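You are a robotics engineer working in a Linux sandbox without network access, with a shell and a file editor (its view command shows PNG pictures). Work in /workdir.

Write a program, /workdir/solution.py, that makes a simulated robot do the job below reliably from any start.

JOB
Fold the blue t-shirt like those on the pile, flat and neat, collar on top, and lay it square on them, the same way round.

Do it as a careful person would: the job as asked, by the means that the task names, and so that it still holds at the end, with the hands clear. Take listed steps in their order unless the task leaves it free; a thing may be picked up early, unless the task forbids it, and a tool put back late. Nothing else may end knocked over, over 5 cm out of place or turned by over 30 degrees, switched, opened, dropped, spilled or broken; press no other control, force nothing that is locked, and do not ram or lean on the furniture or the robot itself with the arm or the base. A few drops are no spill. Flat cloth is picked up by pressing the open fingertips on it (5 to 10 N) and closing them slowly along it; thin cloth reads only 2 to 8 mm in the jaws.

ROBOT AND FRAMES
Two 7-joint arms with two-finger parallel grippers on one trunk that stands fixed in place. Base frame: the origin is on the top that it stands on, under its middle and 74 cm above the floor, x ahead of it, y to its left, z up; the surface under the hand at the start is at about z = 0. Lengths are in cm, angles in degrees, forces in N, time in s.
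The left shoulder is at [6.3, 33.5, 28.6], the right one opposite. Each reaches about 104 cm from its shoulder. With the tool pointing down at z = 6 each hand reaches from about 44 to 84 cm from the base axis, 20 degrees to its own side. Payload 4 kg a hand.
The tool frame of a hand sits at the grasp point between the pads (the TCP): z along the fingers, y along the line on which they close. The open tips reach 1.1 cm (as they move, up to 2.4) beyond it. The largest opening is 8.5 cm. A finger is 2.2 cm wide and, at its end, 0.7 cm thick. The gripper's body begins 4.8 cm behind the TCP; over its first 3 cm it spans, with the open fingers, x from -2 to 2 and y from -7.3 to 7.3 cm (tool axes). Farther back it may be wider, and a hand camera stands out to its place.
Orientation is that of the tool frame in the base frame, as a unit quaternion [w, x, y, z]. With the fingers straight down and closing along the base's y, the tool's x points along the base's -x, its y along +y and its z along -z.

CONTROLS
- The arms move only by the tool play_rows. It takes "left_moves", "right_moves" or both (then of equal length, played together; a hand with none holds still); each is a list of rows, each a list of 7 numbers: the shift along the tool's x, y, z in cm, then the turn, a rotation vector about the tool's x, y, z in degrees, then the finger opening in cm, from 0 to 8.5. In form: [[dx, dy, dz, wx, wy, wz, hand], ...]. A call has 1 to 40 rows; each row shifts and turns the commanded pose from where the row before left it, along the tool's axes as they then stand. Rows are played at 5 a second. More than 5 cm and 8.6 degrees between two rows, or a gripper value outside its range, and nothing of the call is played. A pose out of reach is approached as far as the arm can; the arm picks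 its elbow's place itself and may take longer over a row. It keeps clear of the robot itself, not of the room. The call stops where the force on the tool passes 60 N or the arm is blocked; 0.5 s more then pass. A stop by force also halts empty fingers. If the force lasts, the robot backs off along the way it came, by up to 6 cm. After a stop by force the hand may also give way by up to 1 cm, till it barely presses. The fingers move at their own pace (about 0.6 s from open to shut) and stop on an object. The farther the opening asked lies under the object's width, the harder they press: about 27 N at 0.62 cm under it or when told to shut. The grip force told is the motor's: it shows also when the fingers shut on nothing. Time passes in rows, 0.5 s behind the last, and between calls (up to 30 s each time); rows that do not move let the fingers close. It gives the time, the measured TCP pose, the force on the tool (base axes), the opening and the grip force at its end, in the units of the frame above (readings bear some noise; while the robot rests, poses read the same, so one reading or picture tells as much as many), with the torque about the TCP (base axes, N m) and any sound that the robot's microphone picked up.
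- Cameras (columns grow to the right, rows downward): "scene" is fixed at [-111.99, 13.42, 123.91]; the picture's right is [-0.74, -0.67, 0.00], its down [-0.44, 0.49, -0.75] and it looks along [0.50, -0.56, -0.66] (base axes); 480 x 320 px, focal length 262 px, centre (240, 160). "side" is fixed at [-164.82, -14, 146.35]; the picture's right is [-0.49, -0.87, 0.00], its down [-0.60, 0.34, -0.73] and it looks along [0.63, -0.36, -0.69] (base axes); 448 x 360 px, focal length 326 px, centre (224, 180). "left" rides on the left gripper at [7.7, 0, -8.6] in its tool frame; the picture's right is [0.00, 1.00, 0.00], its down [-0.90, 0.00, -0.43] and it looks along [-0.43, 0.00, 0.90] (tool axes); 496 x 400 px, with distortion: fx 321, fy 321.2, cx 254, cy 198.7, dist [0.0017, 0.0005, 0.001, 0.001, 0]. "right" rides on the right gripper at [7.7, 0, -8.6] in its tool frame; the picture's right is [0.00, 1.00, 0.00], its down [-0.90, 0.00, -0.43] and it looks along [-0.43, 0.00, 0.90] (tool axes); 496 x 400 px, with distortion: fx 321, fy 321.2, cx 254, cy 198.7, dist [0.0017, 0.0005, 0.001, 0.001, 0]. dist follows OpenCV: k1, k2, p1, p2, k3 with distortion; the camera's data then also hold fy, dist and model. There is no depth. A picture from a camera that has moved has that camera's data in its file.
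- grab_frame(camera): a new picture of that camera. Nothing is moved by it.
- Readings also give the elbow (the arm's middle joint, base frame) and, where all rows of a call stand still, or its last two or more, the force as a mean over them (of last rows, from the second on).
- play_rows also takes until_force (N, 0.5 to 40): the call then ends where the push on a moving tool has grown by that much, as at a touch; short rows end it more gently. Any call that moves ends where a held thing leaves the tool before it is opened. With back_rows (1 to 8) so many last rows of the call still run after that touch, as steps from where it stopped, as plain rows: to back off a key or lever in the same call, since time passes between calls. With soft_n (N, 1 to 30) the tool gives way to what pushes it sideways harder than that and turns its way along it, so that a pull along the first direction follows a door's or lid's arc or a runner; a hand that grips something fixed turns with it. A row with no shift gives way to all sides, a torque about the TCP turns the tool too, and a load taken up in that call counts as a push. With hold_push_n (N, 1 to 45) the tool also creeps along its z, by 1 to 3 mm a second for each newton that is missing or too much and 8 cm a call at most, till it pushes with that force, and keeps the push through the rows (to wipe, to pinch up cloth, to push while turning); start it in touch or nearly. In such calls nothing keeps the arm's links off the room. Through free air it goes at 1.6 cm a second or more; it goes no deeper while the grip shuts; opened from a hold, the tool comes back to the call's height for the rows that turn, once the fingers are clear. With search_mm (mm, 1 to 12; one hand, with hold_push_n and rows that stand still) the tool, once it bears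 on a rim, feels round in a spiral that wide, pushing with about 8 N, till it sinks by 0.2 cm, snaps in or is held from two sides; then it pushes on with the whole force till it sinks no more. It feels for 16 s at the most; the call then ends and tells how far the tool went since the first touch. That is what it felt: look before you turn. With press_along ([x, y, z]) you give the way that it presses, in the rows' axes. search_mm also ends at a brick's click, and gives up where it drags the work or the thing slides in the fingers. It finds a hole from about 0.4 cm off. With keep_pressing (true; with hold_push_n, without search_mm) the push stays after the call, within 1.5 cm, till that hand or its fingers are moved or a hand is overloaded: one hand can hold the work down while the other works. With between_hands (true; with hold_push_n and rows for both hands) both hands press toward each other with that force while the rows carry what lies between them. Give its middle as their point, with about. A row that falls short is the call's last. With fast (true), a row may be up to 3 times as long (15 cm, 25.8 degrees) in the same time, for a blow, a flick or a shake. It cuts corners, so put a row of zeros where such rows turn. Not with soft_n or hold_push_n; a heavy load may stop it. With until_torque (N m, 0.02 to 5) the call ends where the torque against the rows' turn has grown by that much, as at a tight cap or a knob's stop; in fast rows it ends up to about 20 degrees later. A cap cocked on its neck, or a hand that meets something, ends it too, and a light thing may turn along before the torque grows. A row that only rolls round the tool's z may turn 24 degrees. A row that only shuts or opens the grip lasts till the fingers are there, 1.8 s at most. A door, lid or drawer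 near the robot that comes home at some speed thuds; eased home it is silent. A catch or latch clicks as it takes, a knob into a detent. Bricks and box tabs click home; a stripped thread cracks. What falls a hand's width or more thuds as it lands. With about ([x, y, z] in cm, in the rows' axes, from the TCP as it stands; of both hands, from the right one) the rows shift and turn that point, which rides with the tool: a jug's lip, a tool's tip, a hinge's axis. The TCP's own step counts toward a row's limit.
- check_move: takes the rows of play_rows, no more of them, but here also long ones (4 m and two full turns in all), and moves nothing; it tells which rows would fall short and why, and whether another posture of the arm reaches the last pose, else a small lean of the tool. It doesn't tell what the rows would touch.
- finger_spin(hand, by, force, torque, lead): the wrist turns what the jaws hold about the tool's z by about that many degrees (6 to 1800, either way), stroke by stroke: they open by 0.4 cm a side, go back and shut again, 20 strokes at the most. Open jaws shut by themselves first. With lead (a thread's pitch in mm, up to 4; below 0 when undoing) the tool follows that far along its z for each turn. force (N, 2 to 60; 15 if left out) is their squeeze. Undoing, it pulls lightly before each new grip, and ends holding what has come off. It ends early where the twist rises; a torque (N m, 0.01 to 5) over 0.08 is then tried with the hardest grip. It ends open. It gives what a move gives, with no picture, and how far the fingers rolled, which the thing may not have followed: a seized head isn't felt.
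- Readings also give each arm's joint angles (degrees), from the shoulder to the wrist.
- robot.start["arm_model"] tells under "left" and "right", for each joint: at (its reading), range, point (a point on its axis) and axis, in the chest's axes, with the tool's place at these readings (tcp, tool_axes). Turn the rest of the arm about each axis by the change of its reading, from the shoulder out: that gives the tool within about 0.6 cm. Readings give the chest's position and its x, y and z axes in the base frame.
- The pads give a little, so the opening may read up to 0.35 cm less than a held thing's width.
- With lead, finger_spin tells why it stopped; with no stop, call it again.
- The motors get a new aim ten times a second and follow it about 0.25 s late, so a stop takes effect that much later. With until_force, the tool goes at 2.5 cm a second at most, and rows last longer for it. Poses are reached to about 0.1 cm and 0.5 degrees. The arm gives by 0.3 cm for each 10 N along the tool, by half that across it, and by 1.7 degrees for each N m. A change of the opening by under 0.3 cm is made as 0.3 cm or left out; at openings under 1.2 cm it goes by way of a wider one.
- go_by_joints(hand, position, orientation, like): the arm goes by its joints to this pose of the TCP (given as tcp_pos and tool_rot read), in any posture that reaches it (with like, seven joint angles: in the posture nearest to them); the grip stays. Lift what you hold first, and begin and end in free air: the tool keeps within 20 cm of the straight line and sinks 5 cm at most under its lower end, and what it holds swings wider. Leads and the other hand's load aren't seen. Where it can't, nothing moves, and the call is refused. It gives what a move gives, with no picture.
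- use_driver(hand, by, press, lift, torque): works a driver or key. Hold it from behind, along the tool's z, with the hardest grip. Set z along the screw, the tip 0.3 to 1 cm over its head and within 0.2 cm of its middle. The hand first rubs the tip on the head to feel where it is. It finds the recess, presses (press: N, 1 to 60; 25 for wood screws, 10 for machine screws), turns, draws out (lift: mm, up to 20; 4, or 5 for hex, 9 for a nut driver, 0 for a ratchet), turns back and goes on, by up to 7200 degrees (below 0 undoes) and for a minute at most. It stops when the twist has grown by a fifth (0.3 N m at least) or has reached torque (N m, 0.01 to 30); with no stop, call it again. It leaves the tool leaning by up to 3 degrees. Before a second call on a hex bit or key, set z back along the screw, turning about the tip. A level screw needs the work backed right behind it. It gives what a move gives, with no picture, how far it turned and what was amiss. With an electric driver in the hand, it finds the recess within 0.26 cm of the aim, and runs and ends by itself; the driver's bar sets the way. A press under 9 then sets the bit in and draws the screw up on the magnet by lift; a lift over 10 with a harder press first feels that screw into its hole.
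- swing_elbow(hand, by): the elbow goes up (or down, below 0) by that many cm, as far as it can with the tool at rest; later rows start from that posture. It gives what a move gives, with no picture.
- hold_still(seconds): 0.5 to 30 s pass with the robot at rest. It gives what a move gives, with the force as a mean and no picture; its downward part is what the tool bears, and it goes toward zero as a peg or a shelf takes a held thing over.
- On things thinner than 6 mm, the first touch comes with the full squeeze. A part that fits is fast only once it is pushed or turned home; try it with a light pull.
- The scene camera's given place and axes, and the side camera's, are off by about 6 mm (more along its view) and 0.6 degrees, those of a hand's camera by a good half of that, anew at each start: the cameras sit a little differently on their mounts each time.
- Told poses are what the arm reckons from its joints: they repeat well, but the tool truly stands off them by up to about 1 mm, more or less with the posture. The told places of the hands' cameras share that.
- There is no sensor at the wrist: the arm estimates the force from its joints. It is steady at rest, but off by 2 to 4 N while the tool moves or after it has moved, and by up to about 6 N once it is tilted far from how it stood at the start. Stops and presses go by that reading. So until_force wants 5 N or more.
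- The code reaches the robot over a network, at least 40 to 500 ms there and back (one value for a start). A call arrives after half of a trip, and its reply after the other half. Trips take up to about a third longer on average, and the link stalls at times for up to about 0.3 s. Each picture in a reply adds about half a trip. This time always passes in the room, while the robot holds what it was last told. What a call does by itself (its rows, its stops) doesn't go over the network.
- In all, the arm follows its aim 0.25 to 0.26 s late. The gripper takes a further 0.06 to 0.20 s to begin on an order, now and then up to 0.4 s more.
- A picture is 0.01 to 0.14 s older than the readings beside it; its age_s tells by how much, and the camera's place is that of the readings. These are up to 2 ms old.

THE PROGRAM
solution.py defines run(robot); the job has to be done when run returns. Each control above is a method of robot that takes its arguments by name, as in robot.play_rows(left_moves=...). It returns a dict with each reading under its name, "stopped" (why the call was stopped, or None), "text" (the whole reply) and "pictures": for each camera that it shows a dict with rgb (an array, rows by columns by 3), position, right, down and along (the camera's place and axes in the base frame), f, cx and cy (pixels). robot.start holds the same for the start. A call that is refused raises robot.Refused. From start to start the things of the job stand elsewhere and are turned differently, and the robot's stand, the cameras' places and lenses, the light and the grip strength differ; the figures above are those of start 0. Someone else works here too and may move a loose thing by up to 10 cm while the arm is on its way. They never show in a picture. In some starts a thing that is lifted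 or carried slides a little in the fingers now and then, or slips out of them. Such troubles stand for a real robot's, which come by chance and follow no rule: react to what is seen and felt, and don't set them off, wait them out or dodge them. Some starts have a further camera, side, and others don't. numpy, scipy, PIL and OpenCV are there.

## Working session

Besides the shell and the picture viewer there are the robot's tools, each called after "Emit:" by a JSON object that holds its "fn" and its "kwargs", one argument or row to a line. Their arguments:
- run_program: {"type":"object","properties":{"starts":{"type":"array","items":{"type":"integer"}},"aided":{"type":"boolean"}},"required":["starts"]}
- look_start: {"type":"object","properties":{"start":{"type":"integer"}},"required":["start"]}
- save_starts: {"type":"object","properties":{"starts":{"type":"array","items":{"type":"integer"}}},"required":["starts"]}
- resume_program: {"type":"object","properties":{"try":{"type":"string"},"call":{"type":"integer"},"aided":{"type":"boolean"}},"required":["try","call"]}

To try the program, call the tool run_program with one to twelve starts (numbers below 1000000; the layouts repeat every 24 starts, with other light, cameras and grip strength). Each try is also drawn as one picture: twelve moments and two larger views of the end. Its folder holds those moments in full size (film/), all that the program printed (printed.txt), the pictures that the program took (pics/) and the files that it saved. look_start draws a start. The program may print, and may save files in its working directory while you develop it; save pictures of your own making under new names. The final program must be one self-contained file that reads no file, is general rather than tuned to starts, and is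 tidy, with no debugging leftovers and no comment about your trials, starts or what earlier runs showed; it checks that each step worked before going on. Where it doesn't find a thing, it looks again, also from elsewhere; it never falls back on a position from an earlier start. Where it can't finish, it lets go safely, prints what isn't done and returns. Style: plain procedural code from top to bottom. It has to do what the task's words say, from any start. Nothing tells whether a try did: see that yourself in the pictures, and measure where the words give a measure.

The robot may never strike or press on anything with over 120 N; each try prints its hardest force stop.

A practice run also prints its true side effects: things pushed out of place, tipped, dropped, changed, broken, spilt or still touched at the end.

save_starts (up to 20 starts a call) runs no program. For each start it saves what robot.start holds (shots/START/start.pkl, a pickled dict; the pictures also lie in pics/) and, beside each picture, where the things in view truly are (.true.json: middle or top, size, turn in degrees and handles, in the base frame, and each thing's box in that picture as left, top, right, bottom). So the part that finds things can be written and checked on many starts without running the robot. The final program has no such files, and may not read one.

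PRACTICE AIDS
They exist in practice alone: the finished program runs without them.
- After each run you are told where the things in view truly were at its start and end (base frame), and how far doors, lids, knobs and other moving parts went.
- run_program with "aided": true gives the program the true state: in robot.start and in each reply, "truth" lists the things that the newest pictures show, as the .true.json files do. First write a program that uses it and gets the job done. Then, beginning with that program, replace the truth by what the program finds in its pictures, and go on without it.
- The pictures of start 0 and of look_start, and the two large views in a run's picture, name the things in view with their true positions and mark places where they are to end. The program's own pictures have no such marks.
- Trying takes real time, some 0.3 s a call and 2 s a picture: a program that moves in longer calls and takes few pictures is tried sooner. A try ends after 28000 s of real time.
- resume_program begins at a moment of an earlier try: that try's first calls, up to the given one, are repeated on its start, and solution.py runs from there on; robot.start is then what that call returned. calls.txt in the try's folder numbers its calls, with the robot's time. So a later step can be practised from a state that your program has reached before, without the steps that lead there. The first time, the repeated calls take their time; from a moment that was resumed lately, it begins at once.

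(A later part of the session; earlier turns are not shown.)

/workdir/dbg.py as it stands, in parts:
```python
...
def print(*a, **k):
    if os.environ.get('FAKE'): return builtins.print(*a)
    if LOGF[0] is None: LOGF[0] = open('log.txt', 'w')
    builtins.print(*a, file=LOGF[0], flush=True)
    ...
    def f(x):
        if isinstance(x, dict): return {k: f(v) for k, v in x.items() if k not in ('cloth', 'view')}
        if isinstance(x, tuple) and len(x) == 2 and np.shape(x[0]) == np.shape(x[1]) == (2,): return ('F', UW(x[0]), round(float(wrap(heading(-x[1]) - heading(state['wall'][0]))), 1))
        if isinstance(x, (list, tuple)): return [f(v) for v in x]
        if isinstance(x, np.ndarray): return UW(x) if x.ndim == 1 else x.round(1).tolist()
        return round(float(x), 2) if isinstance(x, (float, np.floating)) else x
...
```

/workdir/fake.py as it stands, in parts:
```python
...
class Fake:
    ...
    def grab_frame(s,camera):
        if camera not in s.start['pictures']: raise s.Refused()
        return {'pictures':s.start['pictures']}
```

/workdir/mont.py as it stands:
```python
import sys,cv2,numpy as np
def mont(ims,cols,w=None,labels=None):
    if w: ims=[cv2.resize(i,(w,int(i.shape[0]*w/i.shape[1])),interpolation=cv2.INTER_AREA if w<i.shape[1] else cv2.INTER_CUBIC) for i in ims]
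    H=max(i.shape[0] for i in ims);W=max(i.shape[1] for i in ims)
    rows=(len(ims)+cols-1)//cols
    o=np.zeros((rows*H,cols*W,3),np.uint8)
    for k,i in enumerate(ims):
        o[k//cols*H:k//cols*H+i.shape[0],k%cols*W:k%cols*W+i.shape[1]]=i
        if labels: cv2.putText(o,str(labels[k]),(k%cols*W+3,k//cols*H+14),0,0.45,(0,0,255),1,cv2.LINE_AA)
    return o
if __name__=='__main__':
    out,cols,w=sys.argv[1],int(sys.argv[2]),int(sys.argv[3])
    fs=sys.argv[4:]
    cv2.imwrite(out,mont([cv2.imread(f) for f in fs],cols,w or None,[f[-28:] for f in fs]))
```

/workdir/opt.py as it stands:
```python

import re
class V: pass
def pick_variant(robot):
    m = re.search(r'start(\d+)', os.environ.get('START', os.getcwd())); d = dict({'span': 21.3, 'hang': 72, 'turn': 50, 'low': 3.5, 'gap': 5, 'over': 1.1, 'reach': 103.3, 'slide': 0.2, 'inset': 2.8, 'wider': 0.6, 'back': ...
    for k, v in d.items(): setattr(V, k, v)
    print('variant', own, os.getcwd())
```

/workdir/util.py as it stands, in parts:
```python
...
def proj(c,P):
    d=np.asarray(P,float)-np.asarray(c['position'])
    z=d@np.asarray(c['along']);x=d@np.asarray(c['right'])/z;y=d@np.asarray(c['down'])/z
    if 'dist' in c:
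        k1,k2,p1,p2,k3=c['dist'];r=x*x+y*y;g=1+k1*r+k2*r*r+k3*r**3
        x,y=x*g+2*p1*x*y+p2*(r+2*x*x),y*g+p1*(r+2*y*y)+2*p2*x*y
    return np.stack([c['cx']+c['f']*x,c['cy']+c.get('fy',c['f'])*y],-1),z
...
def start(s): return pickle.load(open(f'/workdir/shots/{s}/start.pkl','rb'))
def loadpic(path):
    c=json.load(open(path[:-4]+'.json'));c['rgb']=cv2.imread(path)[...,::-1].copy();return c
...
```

View /workdir/v/b.png

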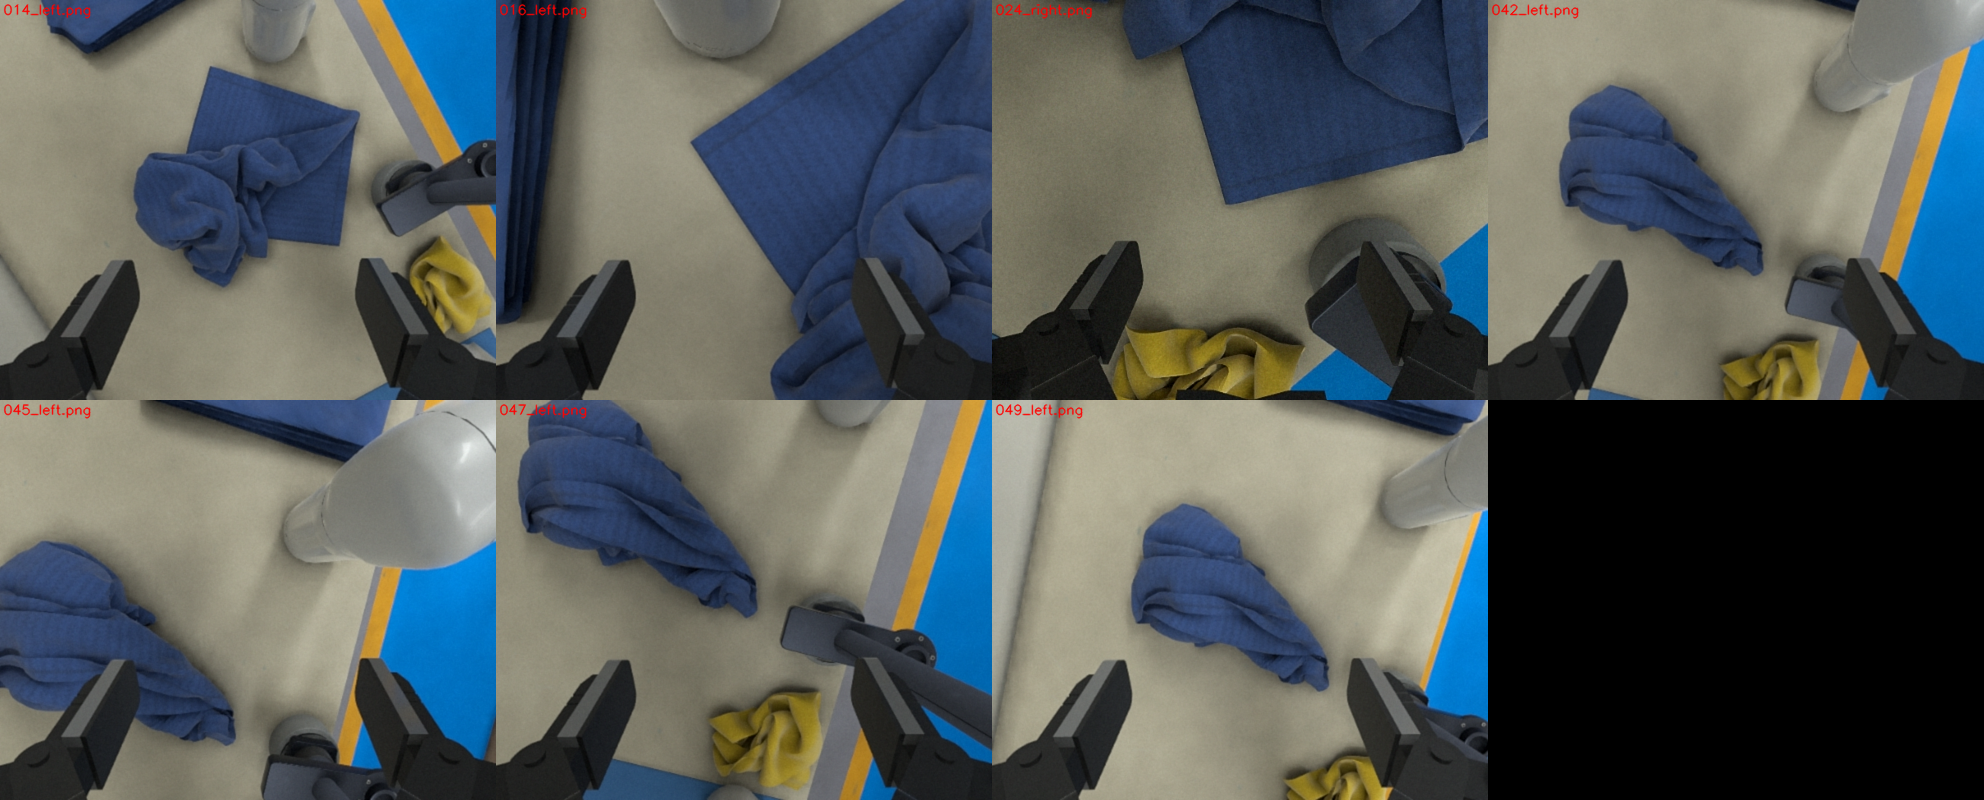

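View /workdir/v/a.png

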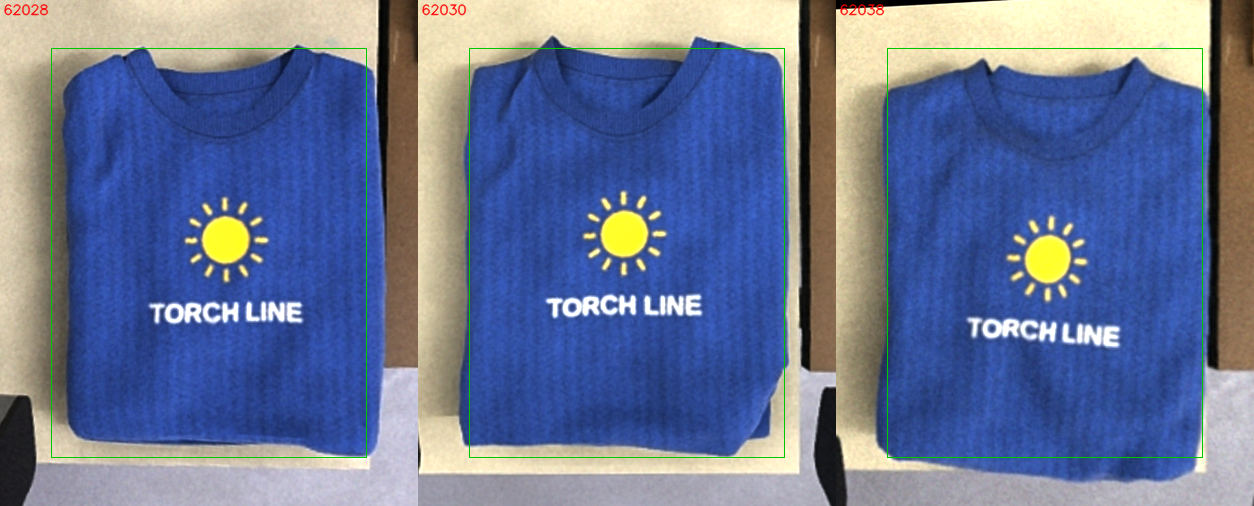

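```bash
cd /workdir && cat runs/069_start62038/printed.txt; ls runs/069_start62038/pics runs/069_start62030/pics | tr '\n' ' '; python3 - <<E
from util import *
import glob
ims=[];names=[]
for s in (62038,62030):
    fs=sorted(glob.glob(f'runs/069_start{s}/pics/*.png'))[-6:]
    ims+=[cv2.imread(f) for f in fs];names+=[str(s)+' '+f.split('/')[-1] for f in fs]
cv2.imwrite('v/b.png',mont(ims,4,None,names))
E
ls *.py *.sh | tr '\n' ' '; cat var.py; cat dbg.py 2>/dev/null | head -120
```

```text
runs/069_start62030/pics: 000_left.json 000_left.png 000_right.json 000_right.png 000_scene.json 000_scene.png 000_side.json 000_side.png 004_left.json 004_left.png 005_right.json 005_right.png 007_right.json 007_right.png 015_left.json 015_left.png 017_left.json 017_left.png 026_right.json 026_right.png 042_left.json 042_left.png 057_right.json 057_right.png 068_right.json 068_right.png 072_left.json 072_left.png 098_right.json 098_right.png 108_right.json 108_right.png  runs/069_start62038/pics: 000_left.json 000_left.png 000_right.json 000_right.png 000_scene.json 000_scene.png 000_side.json 000_side.png 003_left.json 003_left.png 004_right.json 004_right.png 007_right.json 007_right.png 015_left.json 015_left.png 018_left.json 018_left.png 027_right.json 027_right.png 041_left.json 041_left.png 056_right.json 056_right.png 069_right.json 069_right.png 072_left.json 072_left.png 096_right.json 096_right.png 107_right.json 107_right.png an.py an2.py an3.py an4.py an5.py an6.py build.sh cor.py core.py core_042.py core_045.py core_046.py core_old.py dbg.py dd.sh dry.py e1.py e10.py e2.py e3.py e32.py e4.py e5.py e6.py e7.py e8.py e9.py e_again.py e_push.py e_rel.py e_stop.py e_tuck.py fake.py final.py fk.py fl.py go.sh hmap.py ik.py job.py job_020.py job_022.py job_023.py job_024.py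 job_025.py job_027.py job_028.py job_029.py job_031.py job_035.py job_037.py job_038.py job_039.py job_040.py job_042.py job_043.py job_045.py job_046.py job_054.py job_057.py job_068.py kin.py lay.py lib0.py ls_.py mk.sh mont.py motion.py motion_020.py motion_022.py motion_023.py motion_025.py motion_040.py motion_042.py motion_045.py motion_046.py motion_057.py motion_068.py motion_old.py off.py opt.py orth.py pk.py reachlay.py res.py rp.py sh.py show.py sm.sh sol_046.py sol_057.py sol_068.py solution.py t1.py t10.py t11.py t2.py t3.py t4.py t5.py t6.py t7.py t8.py t9.py util.py var.py walltest.py wf.py xl.py xp.py ze.py zh.py zm.py zt.py # var.py "defaults" 29:"half=2" 30:"..."  -> opt.py, solution.py
import sys,os
D=eval('dict(%s)'%sys.argv[1]);T={}
for a in sys.argv[2:]:
    ss,v=a.split(':',1)
    for s in ss.split(','): T.setdefault(int(s),{}).update(eval('dict(%s)'%v))
open('opt.py','w').write(f'''
import re
class V: pass
def pick_variant(robot):
    m = re.search(r'start(\\d+)', os.environ.get('START', os.getcwd())); d = dict({D!r}); own = {T!r}.get(int(m.group(1)) if m else -1, {{}}); d.update(own)
    for k, v in d.items(): setattr(V, k, v)
    print('variant', own, os.getcwd())
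''')
os.system('./mk.sh opt.py job.py')


import time, builtins, traceback, sys
LOGF = [None]
def print(*a, **k):
    if os.environ.get('FAKE'): return builtins.print(*a)
    if LOGF[0] is None: LOGF[0] = open('log.txt', 'w')
    builtins.print(*a, file=LOGF[0], flush=True)
def guarded(f):
    def g(robot):
        try: f(robot)
        except Exception as e:
            print(traceback.format_exc()); builtins.print('EXC', repr(e)[:150])
    return g
T0 = time.time()
TB = {}
def table(ang, D, pile):
    n = direction(ang); t = left_of(n)
    TB.update(n=n, t=t, D=D, u0=np.array(pile[:2]) @ t, ang=ang); state['wall'] = (n, D)
def T(u, w, z=None):
    p = TB['t'] * (u + TB['u0']) + TB['n'] * (TB['D'] - w)
    return p if z is None else np.r_[p, z]
def UW(p):
    p = np.array(p, float)
    if not TB: return p[:3].round(1).tolist()
    return np.r_[p[:2] @ TB['t'] - TB['u0'], TB['D'] - p[:2] @ TB['n'], p[2:3]].round(1).tolist()
def log(tag):
    r = state['reply']
    print(f"[{time.time()-T0:.0f}s t={r.get('t')}] {tag}", r['stopped'] or '', *[f"{h[0]}:{UW(r[h+'_tcp_pos'])} {state['pose'][h][3:].round().astype(int).tolist()} F{np.round(r[h+'_ft_force']).astype(int).tolist()} o{r[h+'_opening']}" for h in HANDS], *[f'{k}: {v}' for k, v in r.items() if 'reach' in k or 'sound' in k or 'short' in k or 'clear' in k], flush=True)
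    print('      J', *[f"{np.round(r[h+'_joint angles']).astype(int).tolist()} dE{np.linalg.norm(arm_joints(h,state['pose'][h][None])[0][0]-r[h+'_elbow']):.0f} c{strain(h,state['pose'][h][None],state['pose'][other(h)])[0]:.0f}" for h in HANDS], *[f"{h[0]}err{np.abs(q-r[h+'_joint angles']).max():.0f} w{w:.0f}" for h,(q,w) in state.pop('pred',{}).items()])
def log_truth(r):
    for t in r.get('truth', []):
        if t['name'] == 'blue t-shirt':
            s = f"   own {[UW(c) for c in t['own_corners']]} neck {UW(t['neck'])} open {t['lies_open']} top {t['top_z']}"
            if s != state.get('tr'): print(s); state['tr'] = s
        if t['name'].startswith('folded') and t['centre'][2] > 2: print('   slab', UW(t['centre']), round(t['yaw'] + 90 - TB['ang'], 1))
def begin(robot):
    state.update(robot=robot, pose={}, opening={}, grip={}, white={})
    note(robot.start)
    state['grip'] = {h: (0.0 if state['opening'][h] < 1.5 else min(8.5, state['opening'][h])) for h in HANDS}
def snap(*cams):
    for c in cams:
        try: picture(c)
        except state['robot'].Refused: pass
def hold(s):
    note(state['robot'].hold_still(seconds=s)); log('hold')

def log_plan(ways, choices):
    for h in choices:
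        c = [strain(h, p[None], q)[0] for p, q in zip(ways[h], ways[other(h)])]
        if max(c) > 8 or VERBOSE: print('   plan', h, np.round(c).astype(int).tolist(), 'worst', UW(ways[h][int(np.argmax(c))]), ways[h][int(np.argmax(c))][3:].round())
VERBOSE = False

import pickle, os
NK = [0]
def keep(cam):
    NK[0] += 1
    pickle.dump((cam, dict(state['pose']), state.get('wall')), open(f'cam{NK[0]:02d}.pkl', 'wb'))
    print('   cam', NK[0])
def truth_table(robot):
    tr = robot.start.get('truth')
    if not tr: return
    pile = max((t for t in tr if t['name'].startswith('folded')), key=lambda t: t['centre'][2], default=None)
    if pile: print('   true pile', UW(pile['centre']), pile['yaw'] + 90 - TB['ang'])
def anchor(xy):
    w = state['wall']; table(heading(w[0]), w[1], xy); state['wall'] = w
    print('   R', UW(SHOULDER['right']), 'pole', UW([0, 0]), 'L', UW(SHOULDER['left']))
def film(*cams):
    for c in cams or ('scene',):
        try: log_truth(state['robot'].grab_frame(camera=c))
        except state['robot'].Refused: pass
def show(tag, *xs):
    def f(x):
        if isinstance(x, dict): return {k: f(v) for k, v in x.items() if k not in ('cloth', 'view')}
        if isinstance(x, tuple) and len(x) == 2 and np.shape(x[0]) == np.shape(x[1]) == (2,): return ('F', UW(x[0]), round(float(wrap(heading(-x[1]) - heading(state['wall'][0]))), 1))
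        if isinstance(x, (list, tuple)): return [f(v) for v in x]
        if isinstance(x, np.ndarray): return UW(x) if x.ndim == 1 else x.round(1).tolist()
        return round(float(x), 2) if isinstance(x, (float, np.floating)) else x
    print('   *', tag, *[f(x) for x in xs], flush=True)

def predict(steps, first):
    state['pred'] = {}
    if not state.get('wall'): return
    for h, poses in steps.items():
        q = np.array([state['reply'][h + '_joint angles']], float); w = 99
        for p in poses[first:first + 40]:
            q = follow(h, q, p); w = min(w, from_wall(linkage(h, q)[0][0, 3]))
        state['pred'][h] = q[0], w

def stereo():
    if os.environ.get('FAKE') or not V.stereo: return
    fr = state['pile']['frame']; near = place(fr, 0, 18)
    overview(near, 5, 52); p0 = state['pose']['right'].copy(); n = NK[0]
    for dx, dy in ((-9, -2), (-5, -9), (4, -7)):
        travel({'right': [moved(p0, np.r_[place(fr, dx, dy) - fr[0], 0])]}, None, 9); picture('right')
    film('right'); show('stereo', fr, n)
```

View /workdir/v/b.png

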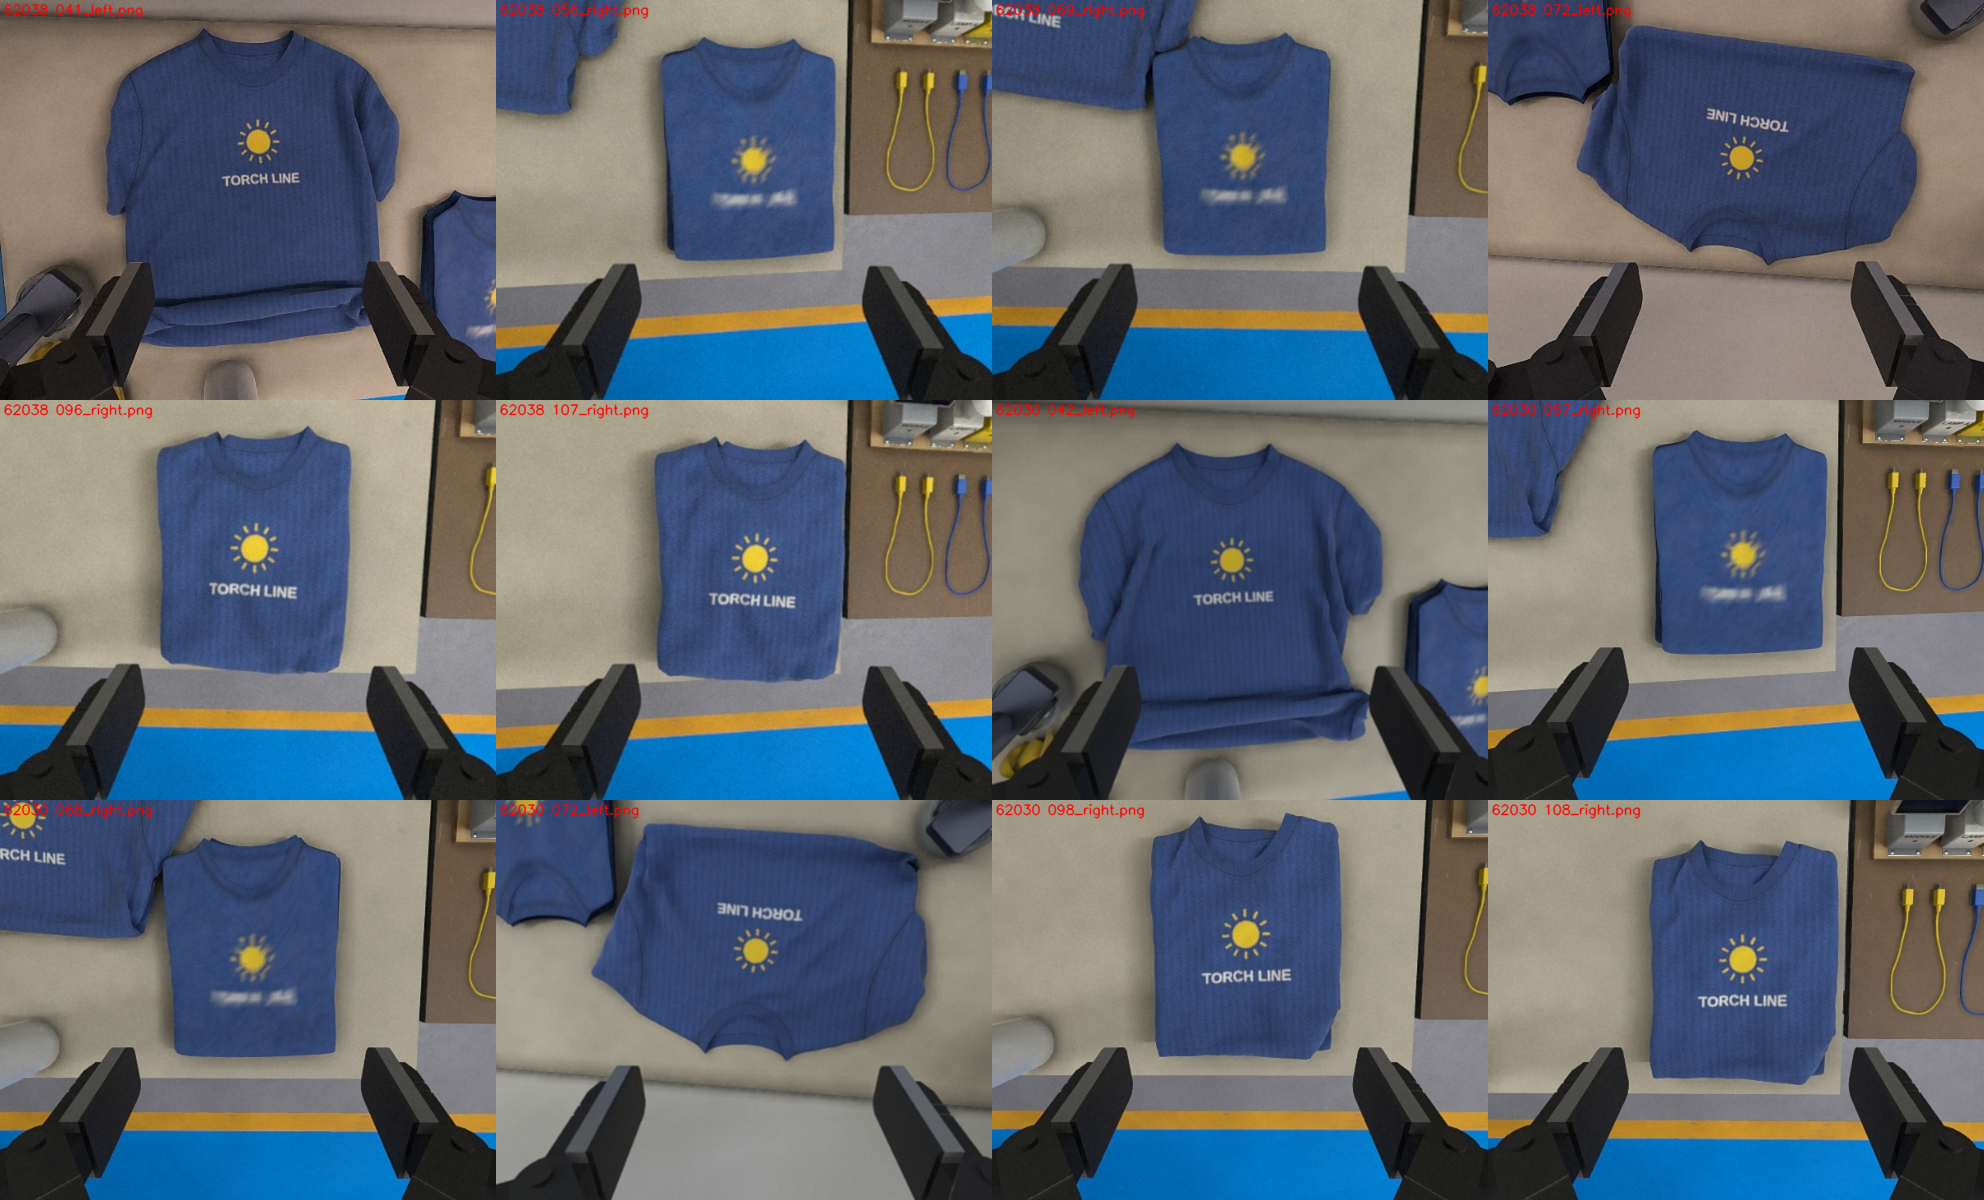

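```bash
cd /workdir && cat mk.sh; cat > za.py <<'E'
import sys,glob;from util import *
k=5;rows=[]
for l in open('ends.txt'):
    run,s,x,y,a=l.split()
    fs=sorted(glob.glob(f'runs/{run}_start{s}/pics/*_right.png'))
    if not fs: continue
    cam=loadpic(fs[-1])
    a=np.radians(float(a)+90);up=np.array([np.cos(a),np.sin(a),0]);lf=np.array([-up[1],up[0],0])
    X,Y=np.meshgrid(np.arange(19,-19,-1/k),np.arange(23,-23,-1/k))
    P=np.array([float(x),float(y),5.0])+X[...,None]*lf+Y[...,None]*up
    uv=proj(cam,P)[0].astype(np.float32)
    im=cv2.remap(np.ascontiguousarray(cam['rgb'][...,::-1]),uv[...,0],uv[...,1],cv2.INTER_CUBIC).astype(np.float32)
    m=(im[...,0]>im[...,2]*1.25+3)
    m=cv2.morphologyEx(m.astype(np.uint8),cv2.MORPH_OPEN,np.ones((3,3)))
    c=max(cv2.findContours(m,cv2.RETR_EXTERNAL,cv2.CHAIN_APPROX_NONE)[0],key=cv2.contourArea)[:,0]
    xs,ys=X[c[:,1],c[:,0]],Y[c[:,1],c[:,0]]
    yl=(im[...,2]>im[...,0]*1.5)&(abs(X)<8)&(abs(Y)<8)
    yl=cv2.morphologyEx(yl.astype(np.uint8),cv2.MORPH_OPEN,np.ones((7,7)))>0
    rows.append((int(s)%24,run,s,xs.max()-14.3,-xs.min()-14.3,ys.max()-18.6,-ys.min()-18.6,X[yl].mean(),Y[yl].mean()))
rows.sort()
for L in range(24):
    print(L,'A' if LAY[L]['a']>20 else 'B',' | '.join('%s c%.1f f%.1f sun %.1f,%.1f'%(r[1],r[5],r[6],r[7],r[8]) for r in rows if r[0]==L))
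R=np.array([r[3:] for r in rows]);print(len(R),R.mean(0).round(2),R.std(0).round(2),R.max(0).round(2),R.min(0).round(2))
E
python3 za.py
```

```text
#!/bin/bash
cat core.py motion.py dbg.py "$@" > solution.py && python3 -c "import ast;ast.parse(open('solution.py').read())"
0 A 047 c0.4 f-0.6 sun 0.3,1.5 | 057 c0.4 f0.6 sun 0.5,0.9 | 068 c1.0 f-1.0 sun -0.4,1.4
1 B 047 c0.4 f-0.4 sun -0.2,1.7 | 055 c-0.4 f0.2 sun -1.1,-0.1 | 057 c0.4 f0.4 sun 0.1,1.1 | 068 c0.0 f-0.0 sun -0.5,0.2
2 A 047 c-1.6 f-0.2 sun -0.9,-1.6 | 048 c0.8 f-0.0 sun -0.9,1.7 | 057 c0.4 f-0.6 sun -0.7,0.8 | 068 c-0.4 f-1.4 sun 0.3,0.3
3 B 047 c0.0 f-0.4 sun 0.9,1.1 | 048 c0.0 f-0.8 sun -1.2,1.3 | 057 c-0.2 f-0.8 sun -1.0,-0.0 | 068 c0.4 f0.6 sun 0.6,0.6
4 A 047 c0.2 f1.0 sun 0.5,0.3 | 053 c1.2 f0.4 sun 1.2,1.3 | 055 c0.2 f-0.6 sun -2.1,-0.4 | 057 c0.6 f1.0 sun -0.4,0.8 | 068 c0.0 f-0.4 sun -1.1,0.2
5 A 047 c0.8 f-1.2 sun 0.5,1.1 | 053 c0.2 f-0.2 sun -0.5,0.2 | 057 c-0.6 f1.2 sun -0.4,-0.2 | 068 c2.0 f-0.4 sun -0.3,1.9
6 A 047 c0.4 f-0.6 sun 1.1,1.1 | 048 c0.8 f-1.6 sun 0.0,0.8 | 057 c1.0 f1.2 sun -0.3,1.8 | 068 c0.4 f-0.4 sun -0.4,1.0
7 A 047 c-0.2 f-0.2 sun -1.1,0.3 | 053 c0.2 f-1.4 sun -0.5,0.3 | 057 c-1.4 f1.4 sun 0.0,-1.5 | 068 c-1.4 f-0.2 sun -0.0,1.2
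8 B 046 c-0.8 f-1.0 sun -0.3,-0.5 | 053 c0.2 f-0.2 sun -1.1,0.1 | 057 c1.2 f-0.4 sun 1.1,2.4 | 068 c0.4 f-0.0 sun -0.2,1.5
9 A 046 c1.0 f-1.0 sun -0.6,1.3 | 048 c0.2 f-0.0 sun 0.3,0.5 | 057 c0.6 f-0.0 sun -0.9,0.4 | 068 c-1.4 f1.8 sun -0.3,0.2
10 B 046 c-0.2 f-0.2 sun -1.0,0.4 | 048 c-0.2 f-0.2 sun -1.1,0.5 | 055 c-1.4 f2.8 sun -1.7,-0.4 | 057 c0.4 f-0.8 sun -1.0,1.2 | 068 c-0.4 f-0.0 sun -0.7,-0.3
11 A 046 c0.8 f-0.2 sun 0.6,0.8 | 057 c-0.4 f0.4 sun -0.1,-0.7 | 068 c0.8 f-0.0 sun 0.5,0.6
12 A 046 c0.6 f-0.4 sun 0.5,1.3 | 048 c0.8 f0.8 sun -1.2,0.9 | 053 c-1.6 f0.2 sun 0.7,-0.3 | 058 c0.0 f-1.4 sun 0.6,1.2 | 069 c0.0 f-0.2 sun -1.5,1.2
13 A 046 c0.0 f-0.4 sun -1.3,0.3 | 048 c0.4 f0.4 sun -1.8,0.6 | 053 c0.0 f-1.6 sun -0.9,0.7 | 058 c0.4 f-1.4 sun -0.9,1.3 | 069 c1.4 f0.8 sun 1.1,1.3
14 A 046 c0.6 f-0.4 sun -0.7,0.7 | 058 c1.2 f-0.4 sun 1.1,1.3 | 069 c0.8 f-0.4 sun 0.3,1.8
15 B 046 c1.0 f0.2 sun -0.0,2.0 | 058 c0.0 f1.6 sun -1.4,-0.6 | 069 c-0.2 f0.4 sun -1.7,-0.2
16 A 046 c1.0 f-0.4 sun 0.3,0.9 | 048 c0.8 f0.2 sun 0.0,0.5 | 058 c0.4 f-0.2 sun -0.5,0.1 | 069 c0.8 f-0.2 sun 0.1,1.4
17 B 046 c-1.8 f-0.6 sun -0.3,-0.9 | 048 c0.2 f-1.0 sun 0.8,1.3 | 053 c-0.4 f-1.2 sun -0.5,0.6 | 058 c0.4 f-1.4 sun -0.3,1.7
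18 A 046 c0.8 f0.2 sun -0.1,0.5 | 053 c1.2 f-0.8 sun -0.8,1.6 | 058 c-0.8 f-1.0 sun 0.7,0.7 | 069 c0.6 f-0.6 sun -0.7,0.9
19 A 046 c0.8 f0.4 sun 0.9,1.2 | 048 c1.2 f-1.0 sun -0.2,1.6 | 053 c-0.4 f-0.0 sun 0.8,-0.3 | 055 c1.8 f-1.6 sun 0.1,2.7 | 058 c-1.2 f3.6 sun -1.5,6.2 | 069 c0.6 f-0.4 sun 0.1,0.4
20 B 047 c-0.2 f0.2 sun -0.9,-0.8 | 048 c-0.8 f0.2 sun 0.5,-0.1 | 058 c0.0 f-0.2 sun -1.5,0.5 | 069 c1.2 f-0.2 sun -0.8,1.2
21 B 047 c0.0 f-0.6 sun 0.3,0.7 | 058 c0.8 f-0.0 sun -0.5,0.7 | 069 c-0.4 f0.4 sun -0.9,-0.2
22 A 047 c0.0 f-0.2 sun -0.5,0.4 | 053 c0.4 f-0.4 sun -0.0,0.4 | 058 c0.6 f-1.2 sun 0.5,1.2 | 069 c-1.2 f2.0 sun -0.2,-0.5
23 A 047 c0.4 f-0.2 sun -0.9,0.3 | 048 c0.6 f-0.8 sun 1.0,1.6 | 053 c0.2 f0.8 sun -0.9,0.1 | 058 c0.0 f-0.2 sun -2.6,0.6 | 069 c1.2 f-1.2 sun 1.1,1.6
98 [ 0.67  0.38  0.21 -0.14 -0.3   0.73] [0.67 0.85 0.76 0.89 0.8  0.96] [2.1  3.9  2.   3.6  1.23 6.15] [-1.1  -1.3  -1.8  -1.6  -2.63 -1.6 ]
```

```bash
cd /workdir && cat e_rel.py | head -60; cat e_again.py | head -40
```

```text
@guarded
def run(robot):
    begin(robot); table(45, 45, np.array([56.0, -54.7]))
    state['pose']['left'][5] = 130 + wrap(state['pose']['left'][5] - 130); state['pose']['right'][5] = 161 + wrap(state['pose']['right'][5] - 161)
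    state['pile'] = {'frame': (np.array([69.0, -41.5]), -direction(45))}
    show('shirt', see_shirt(T(48, 24.5), False)[0])

def setup(robot):
    state.update(robot=robot, pose={}, opening={}, white={}, grip={hand: 8.5 for hand in HANDS}, home=None)
    note(robot.start)
    state['wall'] = (np.array([1.0, 0]), 65.0)
    anchor(np.array([17.7, -59.1]))
    state['top'] = 3.9
    state['pile'] = {'frame': (np.array([54.31098066, -47.44160251]), np.array([-0.99825828, -0.05899504])), 'width': 27.4, 'length': 35.43,
                     'sun_at': np.array([-0.065, 19.17]), 'print_height': 3.1, 'print_turn': 0.0}


def see_stack():
    pile = state["pile"]
    height = state["top"] + 1.5
    frame, rim = see_print(place(pile["frame"], *pile["sun_at"]), height)
    pile.update(sun_at=local(pile["frame"], frame[0]), print_height=height,
                print_turn=wrap(heading(frame[1]) - heading(pile["frame"][1])))
    show("end", pile["frame"])
    return local(pile["frame"], np.array([place(frame, *point) for point in rim]))

def report():
    rim = see_stack(); x, y = rim.T
    print('   RIM left', [round(float(x[(y > a) & (y < a + 4)].max()), 1) for a in range(3, 35, 4)], 'right', [round(float(x[(y > a) & (y < a + 4)].min()), 1) for a in range(3, 35, 4)], 'y', y.min().round(1), y.max().round(1))
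    film('right')
    return rim

def roll_again():
    pile, top = state["pile"], state["top"]
    rows = np.array([10.0, pile["length"] - 3.5])
    gap, inner = 5.0, 6.0
    x = pile["sun_at"][0] + HALF_FOLDED - inner + gap / 2
    gathered = inner - 0.5
    grasps = ridge_pair(*[place(pile["frame"], x, y, top) for y in rows])[0]
    print("   GR", [(UW(g), g[3:].tolist()) for g in grasps.values()], ridge_pair(*[place(pile["frame"], x, y, top) for y in rows])[1])
    go({"right": moved(grasps["right"], [0, 0, 9])}, gap)
    take_fold(grasps, gap)
    print('   OPEN', state['opening'])
    way = roll_way(rows - 0.4, gathered, 0.4)
    carry(grasps, [over_pile(rows, x - 1, 4), over_pile(rows, 0, 20), over_pile(rows, -6, 37), way[0]], 3.5)
    wait(0.6); film()
```

```bash
cd /workdir && cat > e_slip.py <<'E'

@guarded
def run(robot):
    builtins.print(robot.start['text'][:1500])
    for c in ('scene','side','left','right'):
        r = robot.grab_frame(camera=c)
    builtins.print([t for t in r.get('truth', []) if t['name']=='blue t-shirt'])
E
./mk.sh e_slip.py
```

```text
(no output)
```

Emit:
{"fn": "resume_program", "kwargs": {
  "try": "069_start62033",
  "call": 22,
  "aided": true
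}}

```text
start 62033: the program ran to its end; ended at 47 s after 4 calls; force stops 0; side effects: works tee is still touched; picture: runs/070_start62033/film.png
truly, at the start (base frame, cm): blue t-shirt middle [26.2, -13.7, 3.3], its own corners (two of the hem, then the upper outer ends) [[17.3, -33.6, 0.2], [13.6, 3.1, 0.2], [36.4, -5.6, 0.1], [35.3, -17.9, 0.1]], the middle of its top edge [29.9, -14.0, 7.3], 25% lying open; folded blue t-shirt middle [18.3, -58.6, 2.9], turned -89.0 degrees; folded blue t-shirt middle [20.0, -58.2, 0.9], turned -92.0 degrees
truly, at the end (base frame, cm): blue t-shirt middle [34.0, -11.6, 7.3], its own corners (two of the hem, then the upper outer ends) [[42.9, -4.5, 5.9], [15.7, -9.9, 34.3], [36.4, -5.6, 0.1], [37.2, -17.9, 0.1]], the middle of its top edge [38.7, -7.5, 5.3], 13% lying open
t: 46.1
left_tcp_pos: [53.26, -3.76, 36.53]
left_tool_rot: [0.099, 0.747, -0.652, 0.085]
left_ft_force: [-1.6, -1.6, 1.0]
left_ft_torque: [-0.07, -0.09, 0.16]
left_opening: 0.0
left_grip_force: 14.1
left_joint angles: [47.1, 37.2, 38.4, 49.8, -36.6, 94.0, 62.3]
left_elbow: [24.0, 14.61, 61.89]
right_tcp_pos: [19.22, -9.74, 36.3]
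right_tool_rot: [-0.126, 0.938, 0.319, 0.042]
right_ft_force: [-1.2, 2.0, -1.1]
right_ft_torque: [-0.32, -0.25, -0.16]
right_opening: 0.36
right_grip_force: 26.5
right_joint angles: [23.9, -16.0, -16.4, 110.5, -16.8, 75.5, 0.4]
right_elbow: [-4.49, -38.31, 69.01]
left joints allow a turn about the tool's z of: [120.0, -250.0]
right joints allow a turn about the tool's z of: [220.0, -270.0]
chest position: [0.0, 0.01, 28.59]
chest axes: [[1.0, 0.0, 0.0], [0.0, 1.0, 0.0], [0.0, 0.0, 1.0]]
stopped in row 17 (left hand): the held thing left the tool; the commanded pose is now the measured one
[{'name': 'blue t-shirt', 'centre': [34.0, -11.6, 7.3], 'corners': [[15.7, -9.9, 34.3], [41.3, -22.7, 3.3], [45.3, -6.2, 3.5], [33.4, -0.6, 0.3]], 'top_z': 35.6, 'own_corners': [[42.9, -4.5, 5.9], [15.7, -9.9, 34.3], [36.4, -5.6, 0.1], [37.2, -17.9, 0.1]], 'lies_open': 0.13, 'neck': [38.7, -7.5, 5.3]}]
```

```bash
cd /workdir && ls runs/070_start62033/pics; python3 - <<E
from util import *
import glob
fs=sorted(glob.glob('runs/070_start62033/pics/*.png'))[-4:]
ims=[]
for f in fs:
    im=cv2.imread(f)
    if 'scene' in f: im=cv2.resize(im[0:140,230:400],None,fx=3,fy=3,interpolation=cv2.INTER_CUBIC)
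    ims.append(im)
cv2.imwrite('v/b.png',mont(ims,4,None,[f.split('/')[-1] for f in fs]))
E
grep -l "left the tool" runs/*/log.txt runs/*/printed.txt 2>/dev/null; ls runs | wc -l
```

```text
031_scene.json
031_scene.png
032_side.json
032_side.png
033_left.json
033_left.png
034_right.json
034_right.png
runs/022_start39/log.txt
runs/027_start3/log.txt
runs/028_start12/log.txt
runs/029_start3/log.txt
runs/035_start15/log.txt
runs/035_start3/log.txt
runs/036_start6/log.txt
runs/037_start1/log.txt
runs/037_start10/log.txt
runs/037_start20/log.txt
runs/037_start21/log.txt
runs/037_start23/log.txt
runs/037_start3/log.txt
runs/037_start8/log.txt
runs/037_start9/log.txt
runs/039_start49/log.txt
runs/039_start51/log.txt
runs/039_start56/log.txt
runs/039_start58/log.txt
runs/040_start65/log.txt
runs/040_start69/log.txt
runs/040_start70/log.txt
runs/042_start73/log.txt
runs/043_start128/log.txt
runs/043_start145/log.txt
runs/043_start159/log.txt
runs/044_start154/log.txt
runs/044_start164/log.txt
runs/045_start169/log.txt
runs/045_start171/log.txt
runs/045_start176/log.txt
runs/045_start178/log.txt
runs/045_start183/log.txt
runs/045_start185/log.txt
runs/045_start188/log.txt
runs/051_start2002/log.txt
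runs/055_start60010/log.txt
runs/066_start61027/log.txt
runs/022_start39/printed.txt
runs/027_start3/printed.txt
runs/028_start12/printed.txt
runs/036_start6/printed.txt
runs/037_start23/printed.txt
runs/037_start9/printed.txt
runs/069_start62033/printed.txt
runs/070_start62033/printed.txt
391
```

View /workdir/v/b.png

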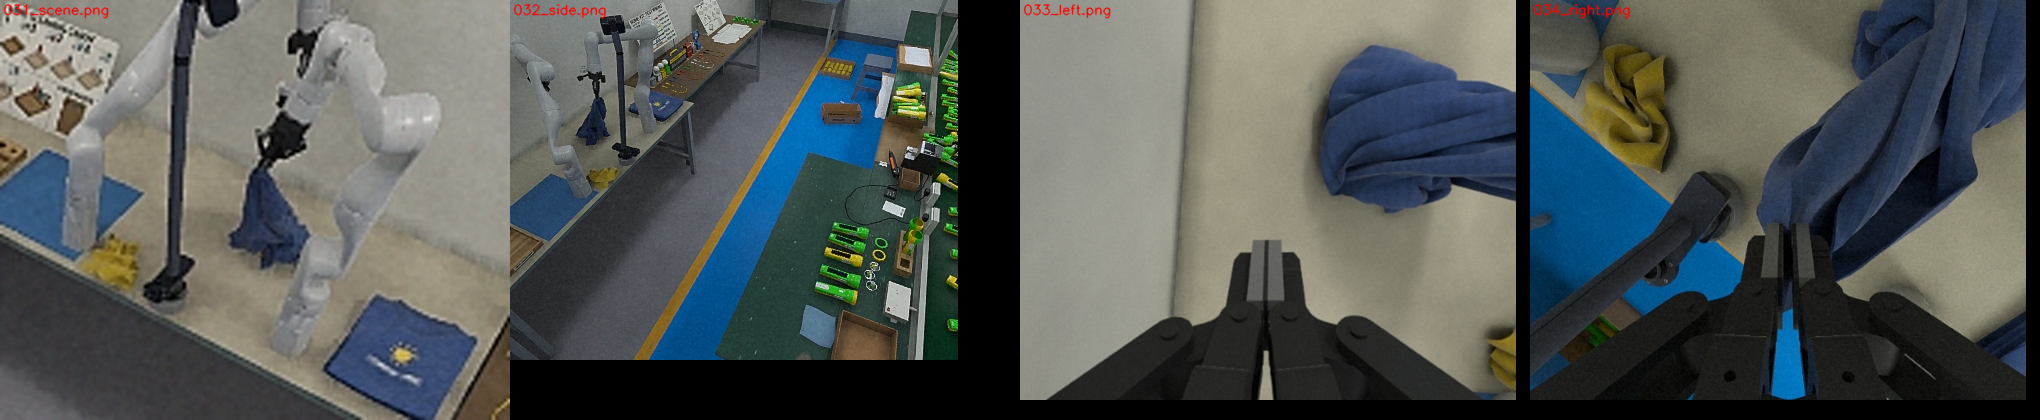

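```bash
cd /workdir && for f in runs/04[0-9]*/log.txt runs/05*/log.txt runs/06*/log.txt runs/039*/log.txt; do grep -m2 "left the tool" $f | grep play | cut -c1-260 | sed "s|^|${f:5:16} |"; done; cat > e_slip.py <<'E'

@guarded
def run(robot):
    builtins.print(robot.start['text'][:900])
    for c in ('left','right'):
        r = robot.grab_frame(camera=c)
    builtins.print([t for t in r.get('truth', []) if t['name']=='blue t-shirt'])
E
./mk.sh e_slip.py
```

```text
040_start65/log. [1566s t=217.4] play stopped in row 2 (right hand): the held thing left the tool; the commanded pose is now the measured one l:[60.8, 20.0, 38.4] [0, 0, 137] F[0, -2, 1] o8.48 r:[18.2, 28.5, 1.9] [0, -27, 271] F[0, -1, 1] o8.51
040_start69/log. [1651s t=226.1] play stopped in row 2 (right hand): the held thing left the tool; the commanded pose is now the measured one l:[61.3, 20.0, 38.4] [0, 0, 140] F[-1, 1, 0] o8.5 r:[17.8, 29.8, 1.8] [1, -18, 272] F[-1, -1, 1] o8.47
043_start128/log [1826s t=238.3] play stopped in row 2 (right hand): the held thing left the tool; the commanded pose is now the measured one l:[61.8, 19.9, 38.4] [0, 0, 137] F[0, -2, 0] o8.53 r:[18.4, 29.2, 1.9] [0, -18, 271] F[0, 2, -1] o8.5
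043_start145/log [1661s t=214.2] play stopped in row 3 (right hand): the held thing left the tool; the commanded pose is now the measured one l:[58.5, 20.0, 38.3] [0, 0, 133] F[-2, 0, 0] o8.52 r:[17.6, 26.7, 1.7] [-1, -27, 268] F[0, 0, -1] o8.52
043_start159/log [1592s t=221.1] play stopped in row 2 (right hand): the held thing left the tool; the commanded pose is now the measured one l:[61.2, 20.0, 38.4] [0, 0, 138] F[-1, 0, -1] o8.47 r:[17.6, 29.4, 1.9] [1, -18, 272] F[-1, -2, 2] o8.53
044_start154/log [1689s t=247.4] play stopped in row 2 (right hand): the held thing left the tool; the commanded pose is now the measured one l:[61.5, 20.0, 38.3] [0, 0, 136] F[2, -2, -1] o8.48 r:[19.0, 28.5, 1.7] [-1, -27, 269] F[-1, -1, 0] o8.53
044_start164/log [1744s t=244.9] play stopped in row 2 (right hand): the held thing left the tool; the commanded pose is now the measured one l:[61.7, 20.0, 38.4] [0, 0, 138] F[1, 0, -1] o8.51 r:[17.4, 29.6, 1.8] [0, -18, 271] F[1, 0, -1] o8.48
045_start169/log [1780s t=266.2] play stopped in row 3 (right hand): the held thing left the tool; the commanded pose is now the measured one l:[59.3, 20.0, 38.4] [0, 0, 148] F[0, 0, 1] o8.52 r:[17.7, 27.6, 1.7] [-2, -27, 267] F[0, 1, -1] o8.52
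045_start171/log [1724s t=281.7] play stopped in row 2 (right hand): the held thing left the tool; the commanded pose is now the measured one l:[61.9, 20.0, 38.4] [0, 0, 136] F[-2, 1, 0] o8.53 r:[17.7, 29.5, 1.8] [0, -18, 270] F[2, 0, 1] o8.53
045_start176/log [1971s t=268.5] play stopped in row 2 (right hand): the held thing left the tool; the commanded pose is now the measured one l:[61.8, 20.0, 38.3] [0, 0, 136] F[0, -1, -1] o8.53 r:[18.3, 28.3, 1.8] [0, -18, 271] F[-1, -2, 0] o8.53
045_start178/log [1830s t=287.1] play stopped in row 2 (right hand): the held thing left the tool; the commanded pose is now the measured one l:[61.2, 20.0, 38.4] [0, 0, 137] F[1, 2, 3] o8.51 r:[16.9, 29.1, 1.8] [0, -18, 270] F[0, -2, 0] o8.51
045_start183/log [942s t=116.3] play stopped in row 2 (right hand): the held thing left the tool; the commanded pose is now the measured one l:[50.8, 20.1, 38.3] [4, -4, 134] F[1, -1, -2] o8.47 r:[0.3, 49.7, 1.6] [9, 0, 1] F[1, -2, -1] o8.5
045_start185/log [1711s t=258.4] play stopped in row 2 (right hand): the held thing left the tool; the commanded pose is now the measured one l:[60.7, 20.1, 38.4] [0, 0, 137] F[-1, -1, 0] o8.47 r:[17.2, 28.9, 1.8] [0, -18, 270] F[2, -2, 3] o8.52
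045_start188/log [1841s t=280.2] play stopped in row 2 (right hand): the held thing left the tool; the commanded pose is now the measured one l:[61.5, 20.0, 38.3] [0, 0, 136] F[-1, 0, 0] o8.51 r:[17.2, 28.6, 1.8] [0, -27, 270] F[-1, 0, -2] o8.51
055_start60010/l [1273s t=279.3] play stopped in row 3 (right hand): the held thing left the tool; the commanded pose is now the measured one l:[59.7, 20.0, 38.3] [0, 0, 133] F[1, 2, -1] o8.51 r:[17.4, 29.0, 1.8] [0, -27, 270] F[1, -3, -2] o8.51
039_start49/log. [1449s t=235.5] play stopped in row 3 (right hand): the held thing left the tool; the commanded pose is now the measured one l:[58.8, 20.1, 38.4] [0, 0, 146] F[1, -1, 0] o8.51 r:[18.4, 27.7, 1.6] [-1, -27, 267] F[1, -1, -2] o8.51
039_start51/log. [1332s t=198.2] play stopped in row 2 (right hand): the held thing left the tool; the commanded pose is now the measured one l:[60.8, 20.1, 38.4] [0, 0, 137] F[1, 0, 0] o8.52 r:[17.2, 29.2, 1.8] [0, -18, 270] F[1, 0, 0] o8.52
039_start56/log. [1570s t=224.4] play stopped in row 2 (right hand): the held thing left the tool; the commanded pose is now the measured one l:[61.1, 20.0, 38.4] [0, 0, 139] F[2, 2, 0] o8.52 r:[18.5, 29.9, 1.8] [1, -27, 272] F[-1, 0, -1] o8.52
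039_start58/log. [1347s t=199.1] play stopped in row 3 (right hand): the held thing left the tool; the commanded pose is now the measured one l:[60.9, 20.0, 38.3] [0, 0, 135] F[1, 0, -2] o8.51 r:[17.9, 28.2, 1.7] [-1, -27, 269] F[-1, 1, 0] o8.51
```

Emit:
{"fn": "resume_program", "kwargs": {
  "try": "069_start62033",
  "call": 21,
  "aided": true
}}

```text
start 62033: the program ran to its end; ended at 41 s after 2 calls; force stops 0; side effects: works tee is still touched; picture: runs/071_start62033/film.png
truly, at the start (base frame, cm): blue t-shirt middle [26.2, -13.7, 3.3], its own corners (two of the hem, then the upper outer ends) [[17.3, -33.6, 0.2], [13.6, 3.1, 0.2], [36.4, -5.6, 0.1], [35.3, -17.9, 0.1]], the middle of its top edge [29.9, -14.0, 7.3], 25% lying open; folded blue t-shirt middle [18.3, -58.6, 2.9], turned -89.0 degrees; folded blue t-shirt middle [20.0, -58.2, 0.9], turned -92.0 degrees
truly, at the end (base frame, cm): blue t-shirt middle [26.4, -13.7, 3.6], its own corners (two of the hem, then the upper outer ends) [[21.7, -24.4, 11.9], [12.9, 2.1, 0.4], [36.4, -5.6, 0.1], [35.3, -17.9, 0.1]], the middle of its top edge [29.9, -14.0, 7.3], 21% lying open; duster middle [3.8, 18.8, 1.7], its own corners [[9.1, 24.2, 0.1], [13.8, 18.2, 1.1], [-3.2, 17.3, 0.1], [-3.2, 26.9, 0.1]], 24% lying open; folded blue t-shirt middle [20.0, -58.2, 0.9], turned -92.0 degrees; folded blue t-shirt middle [18.3, -58.6, 2.9], turned -89.0 degrees
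t: 40.9
left_tcp_pos: [26.28, -21.54, 13.95]
left_tool_rot: [-0.303, -0.203, 0.911, -0.195]
left_ft_force: [-0.4, -0.1, 0.0]
left_mean force: [-0.31, -0.13, 0.06]
left_ft_torque: [-0.26, 0.17, 0.09]
left_opening: 0.17
left_grip_force: 22.9
left_joint angles: [50.6, 45.1, 3.4, 87.8, -54.9, 59.0, 141.4]
left_elbow: [25.4, 10.3, 58.2]
right_tcp_pos: [14.09, -1.21, 2.69]
right_tool_rot: [0.02, 0.906, -0.421, 0.043]
right_ft_force: [-0.1, 2.2, 5.2]
right_mean force: [-0.19, 2.18, 5.23]
right_ft_torque: [-0.48, 0.01, 0.02]
right_opening: 0.36
right_grip_force: 27.0
right_joint angles: [75.3, 35.1, -5.6, 125.4, 18.2, 24.2, -146.8]
right_elbow: [12.7, -9.79, 63.0]
chest position: [0.0, 0.01, 28.59]
chest axes: [[1.0, 0.0, 0.0], [0.0, 1.0, 0.0], [0.0, 0.0, 1.0]]
[{'name': 'blue t-shirt', 'centre': [26.4, -13.7, 3.6], 'corners': [[4.0, -18.6, 2.3], [34.5, -23.9, 6.3], [34.3, -0.6, 0.6], [12.9, 2.1, 0.4]], 'top_z': 13.6, 'own_corners': [[21.7, -24.4, 11.9], [12.9, 2.1, 0.4], [36.4, -5.6, 0.1], [35.3, -17.9, 0.1]], 'lies_open': 0.21, 'neck': [29.9, -14.0, 7.3]}]
```

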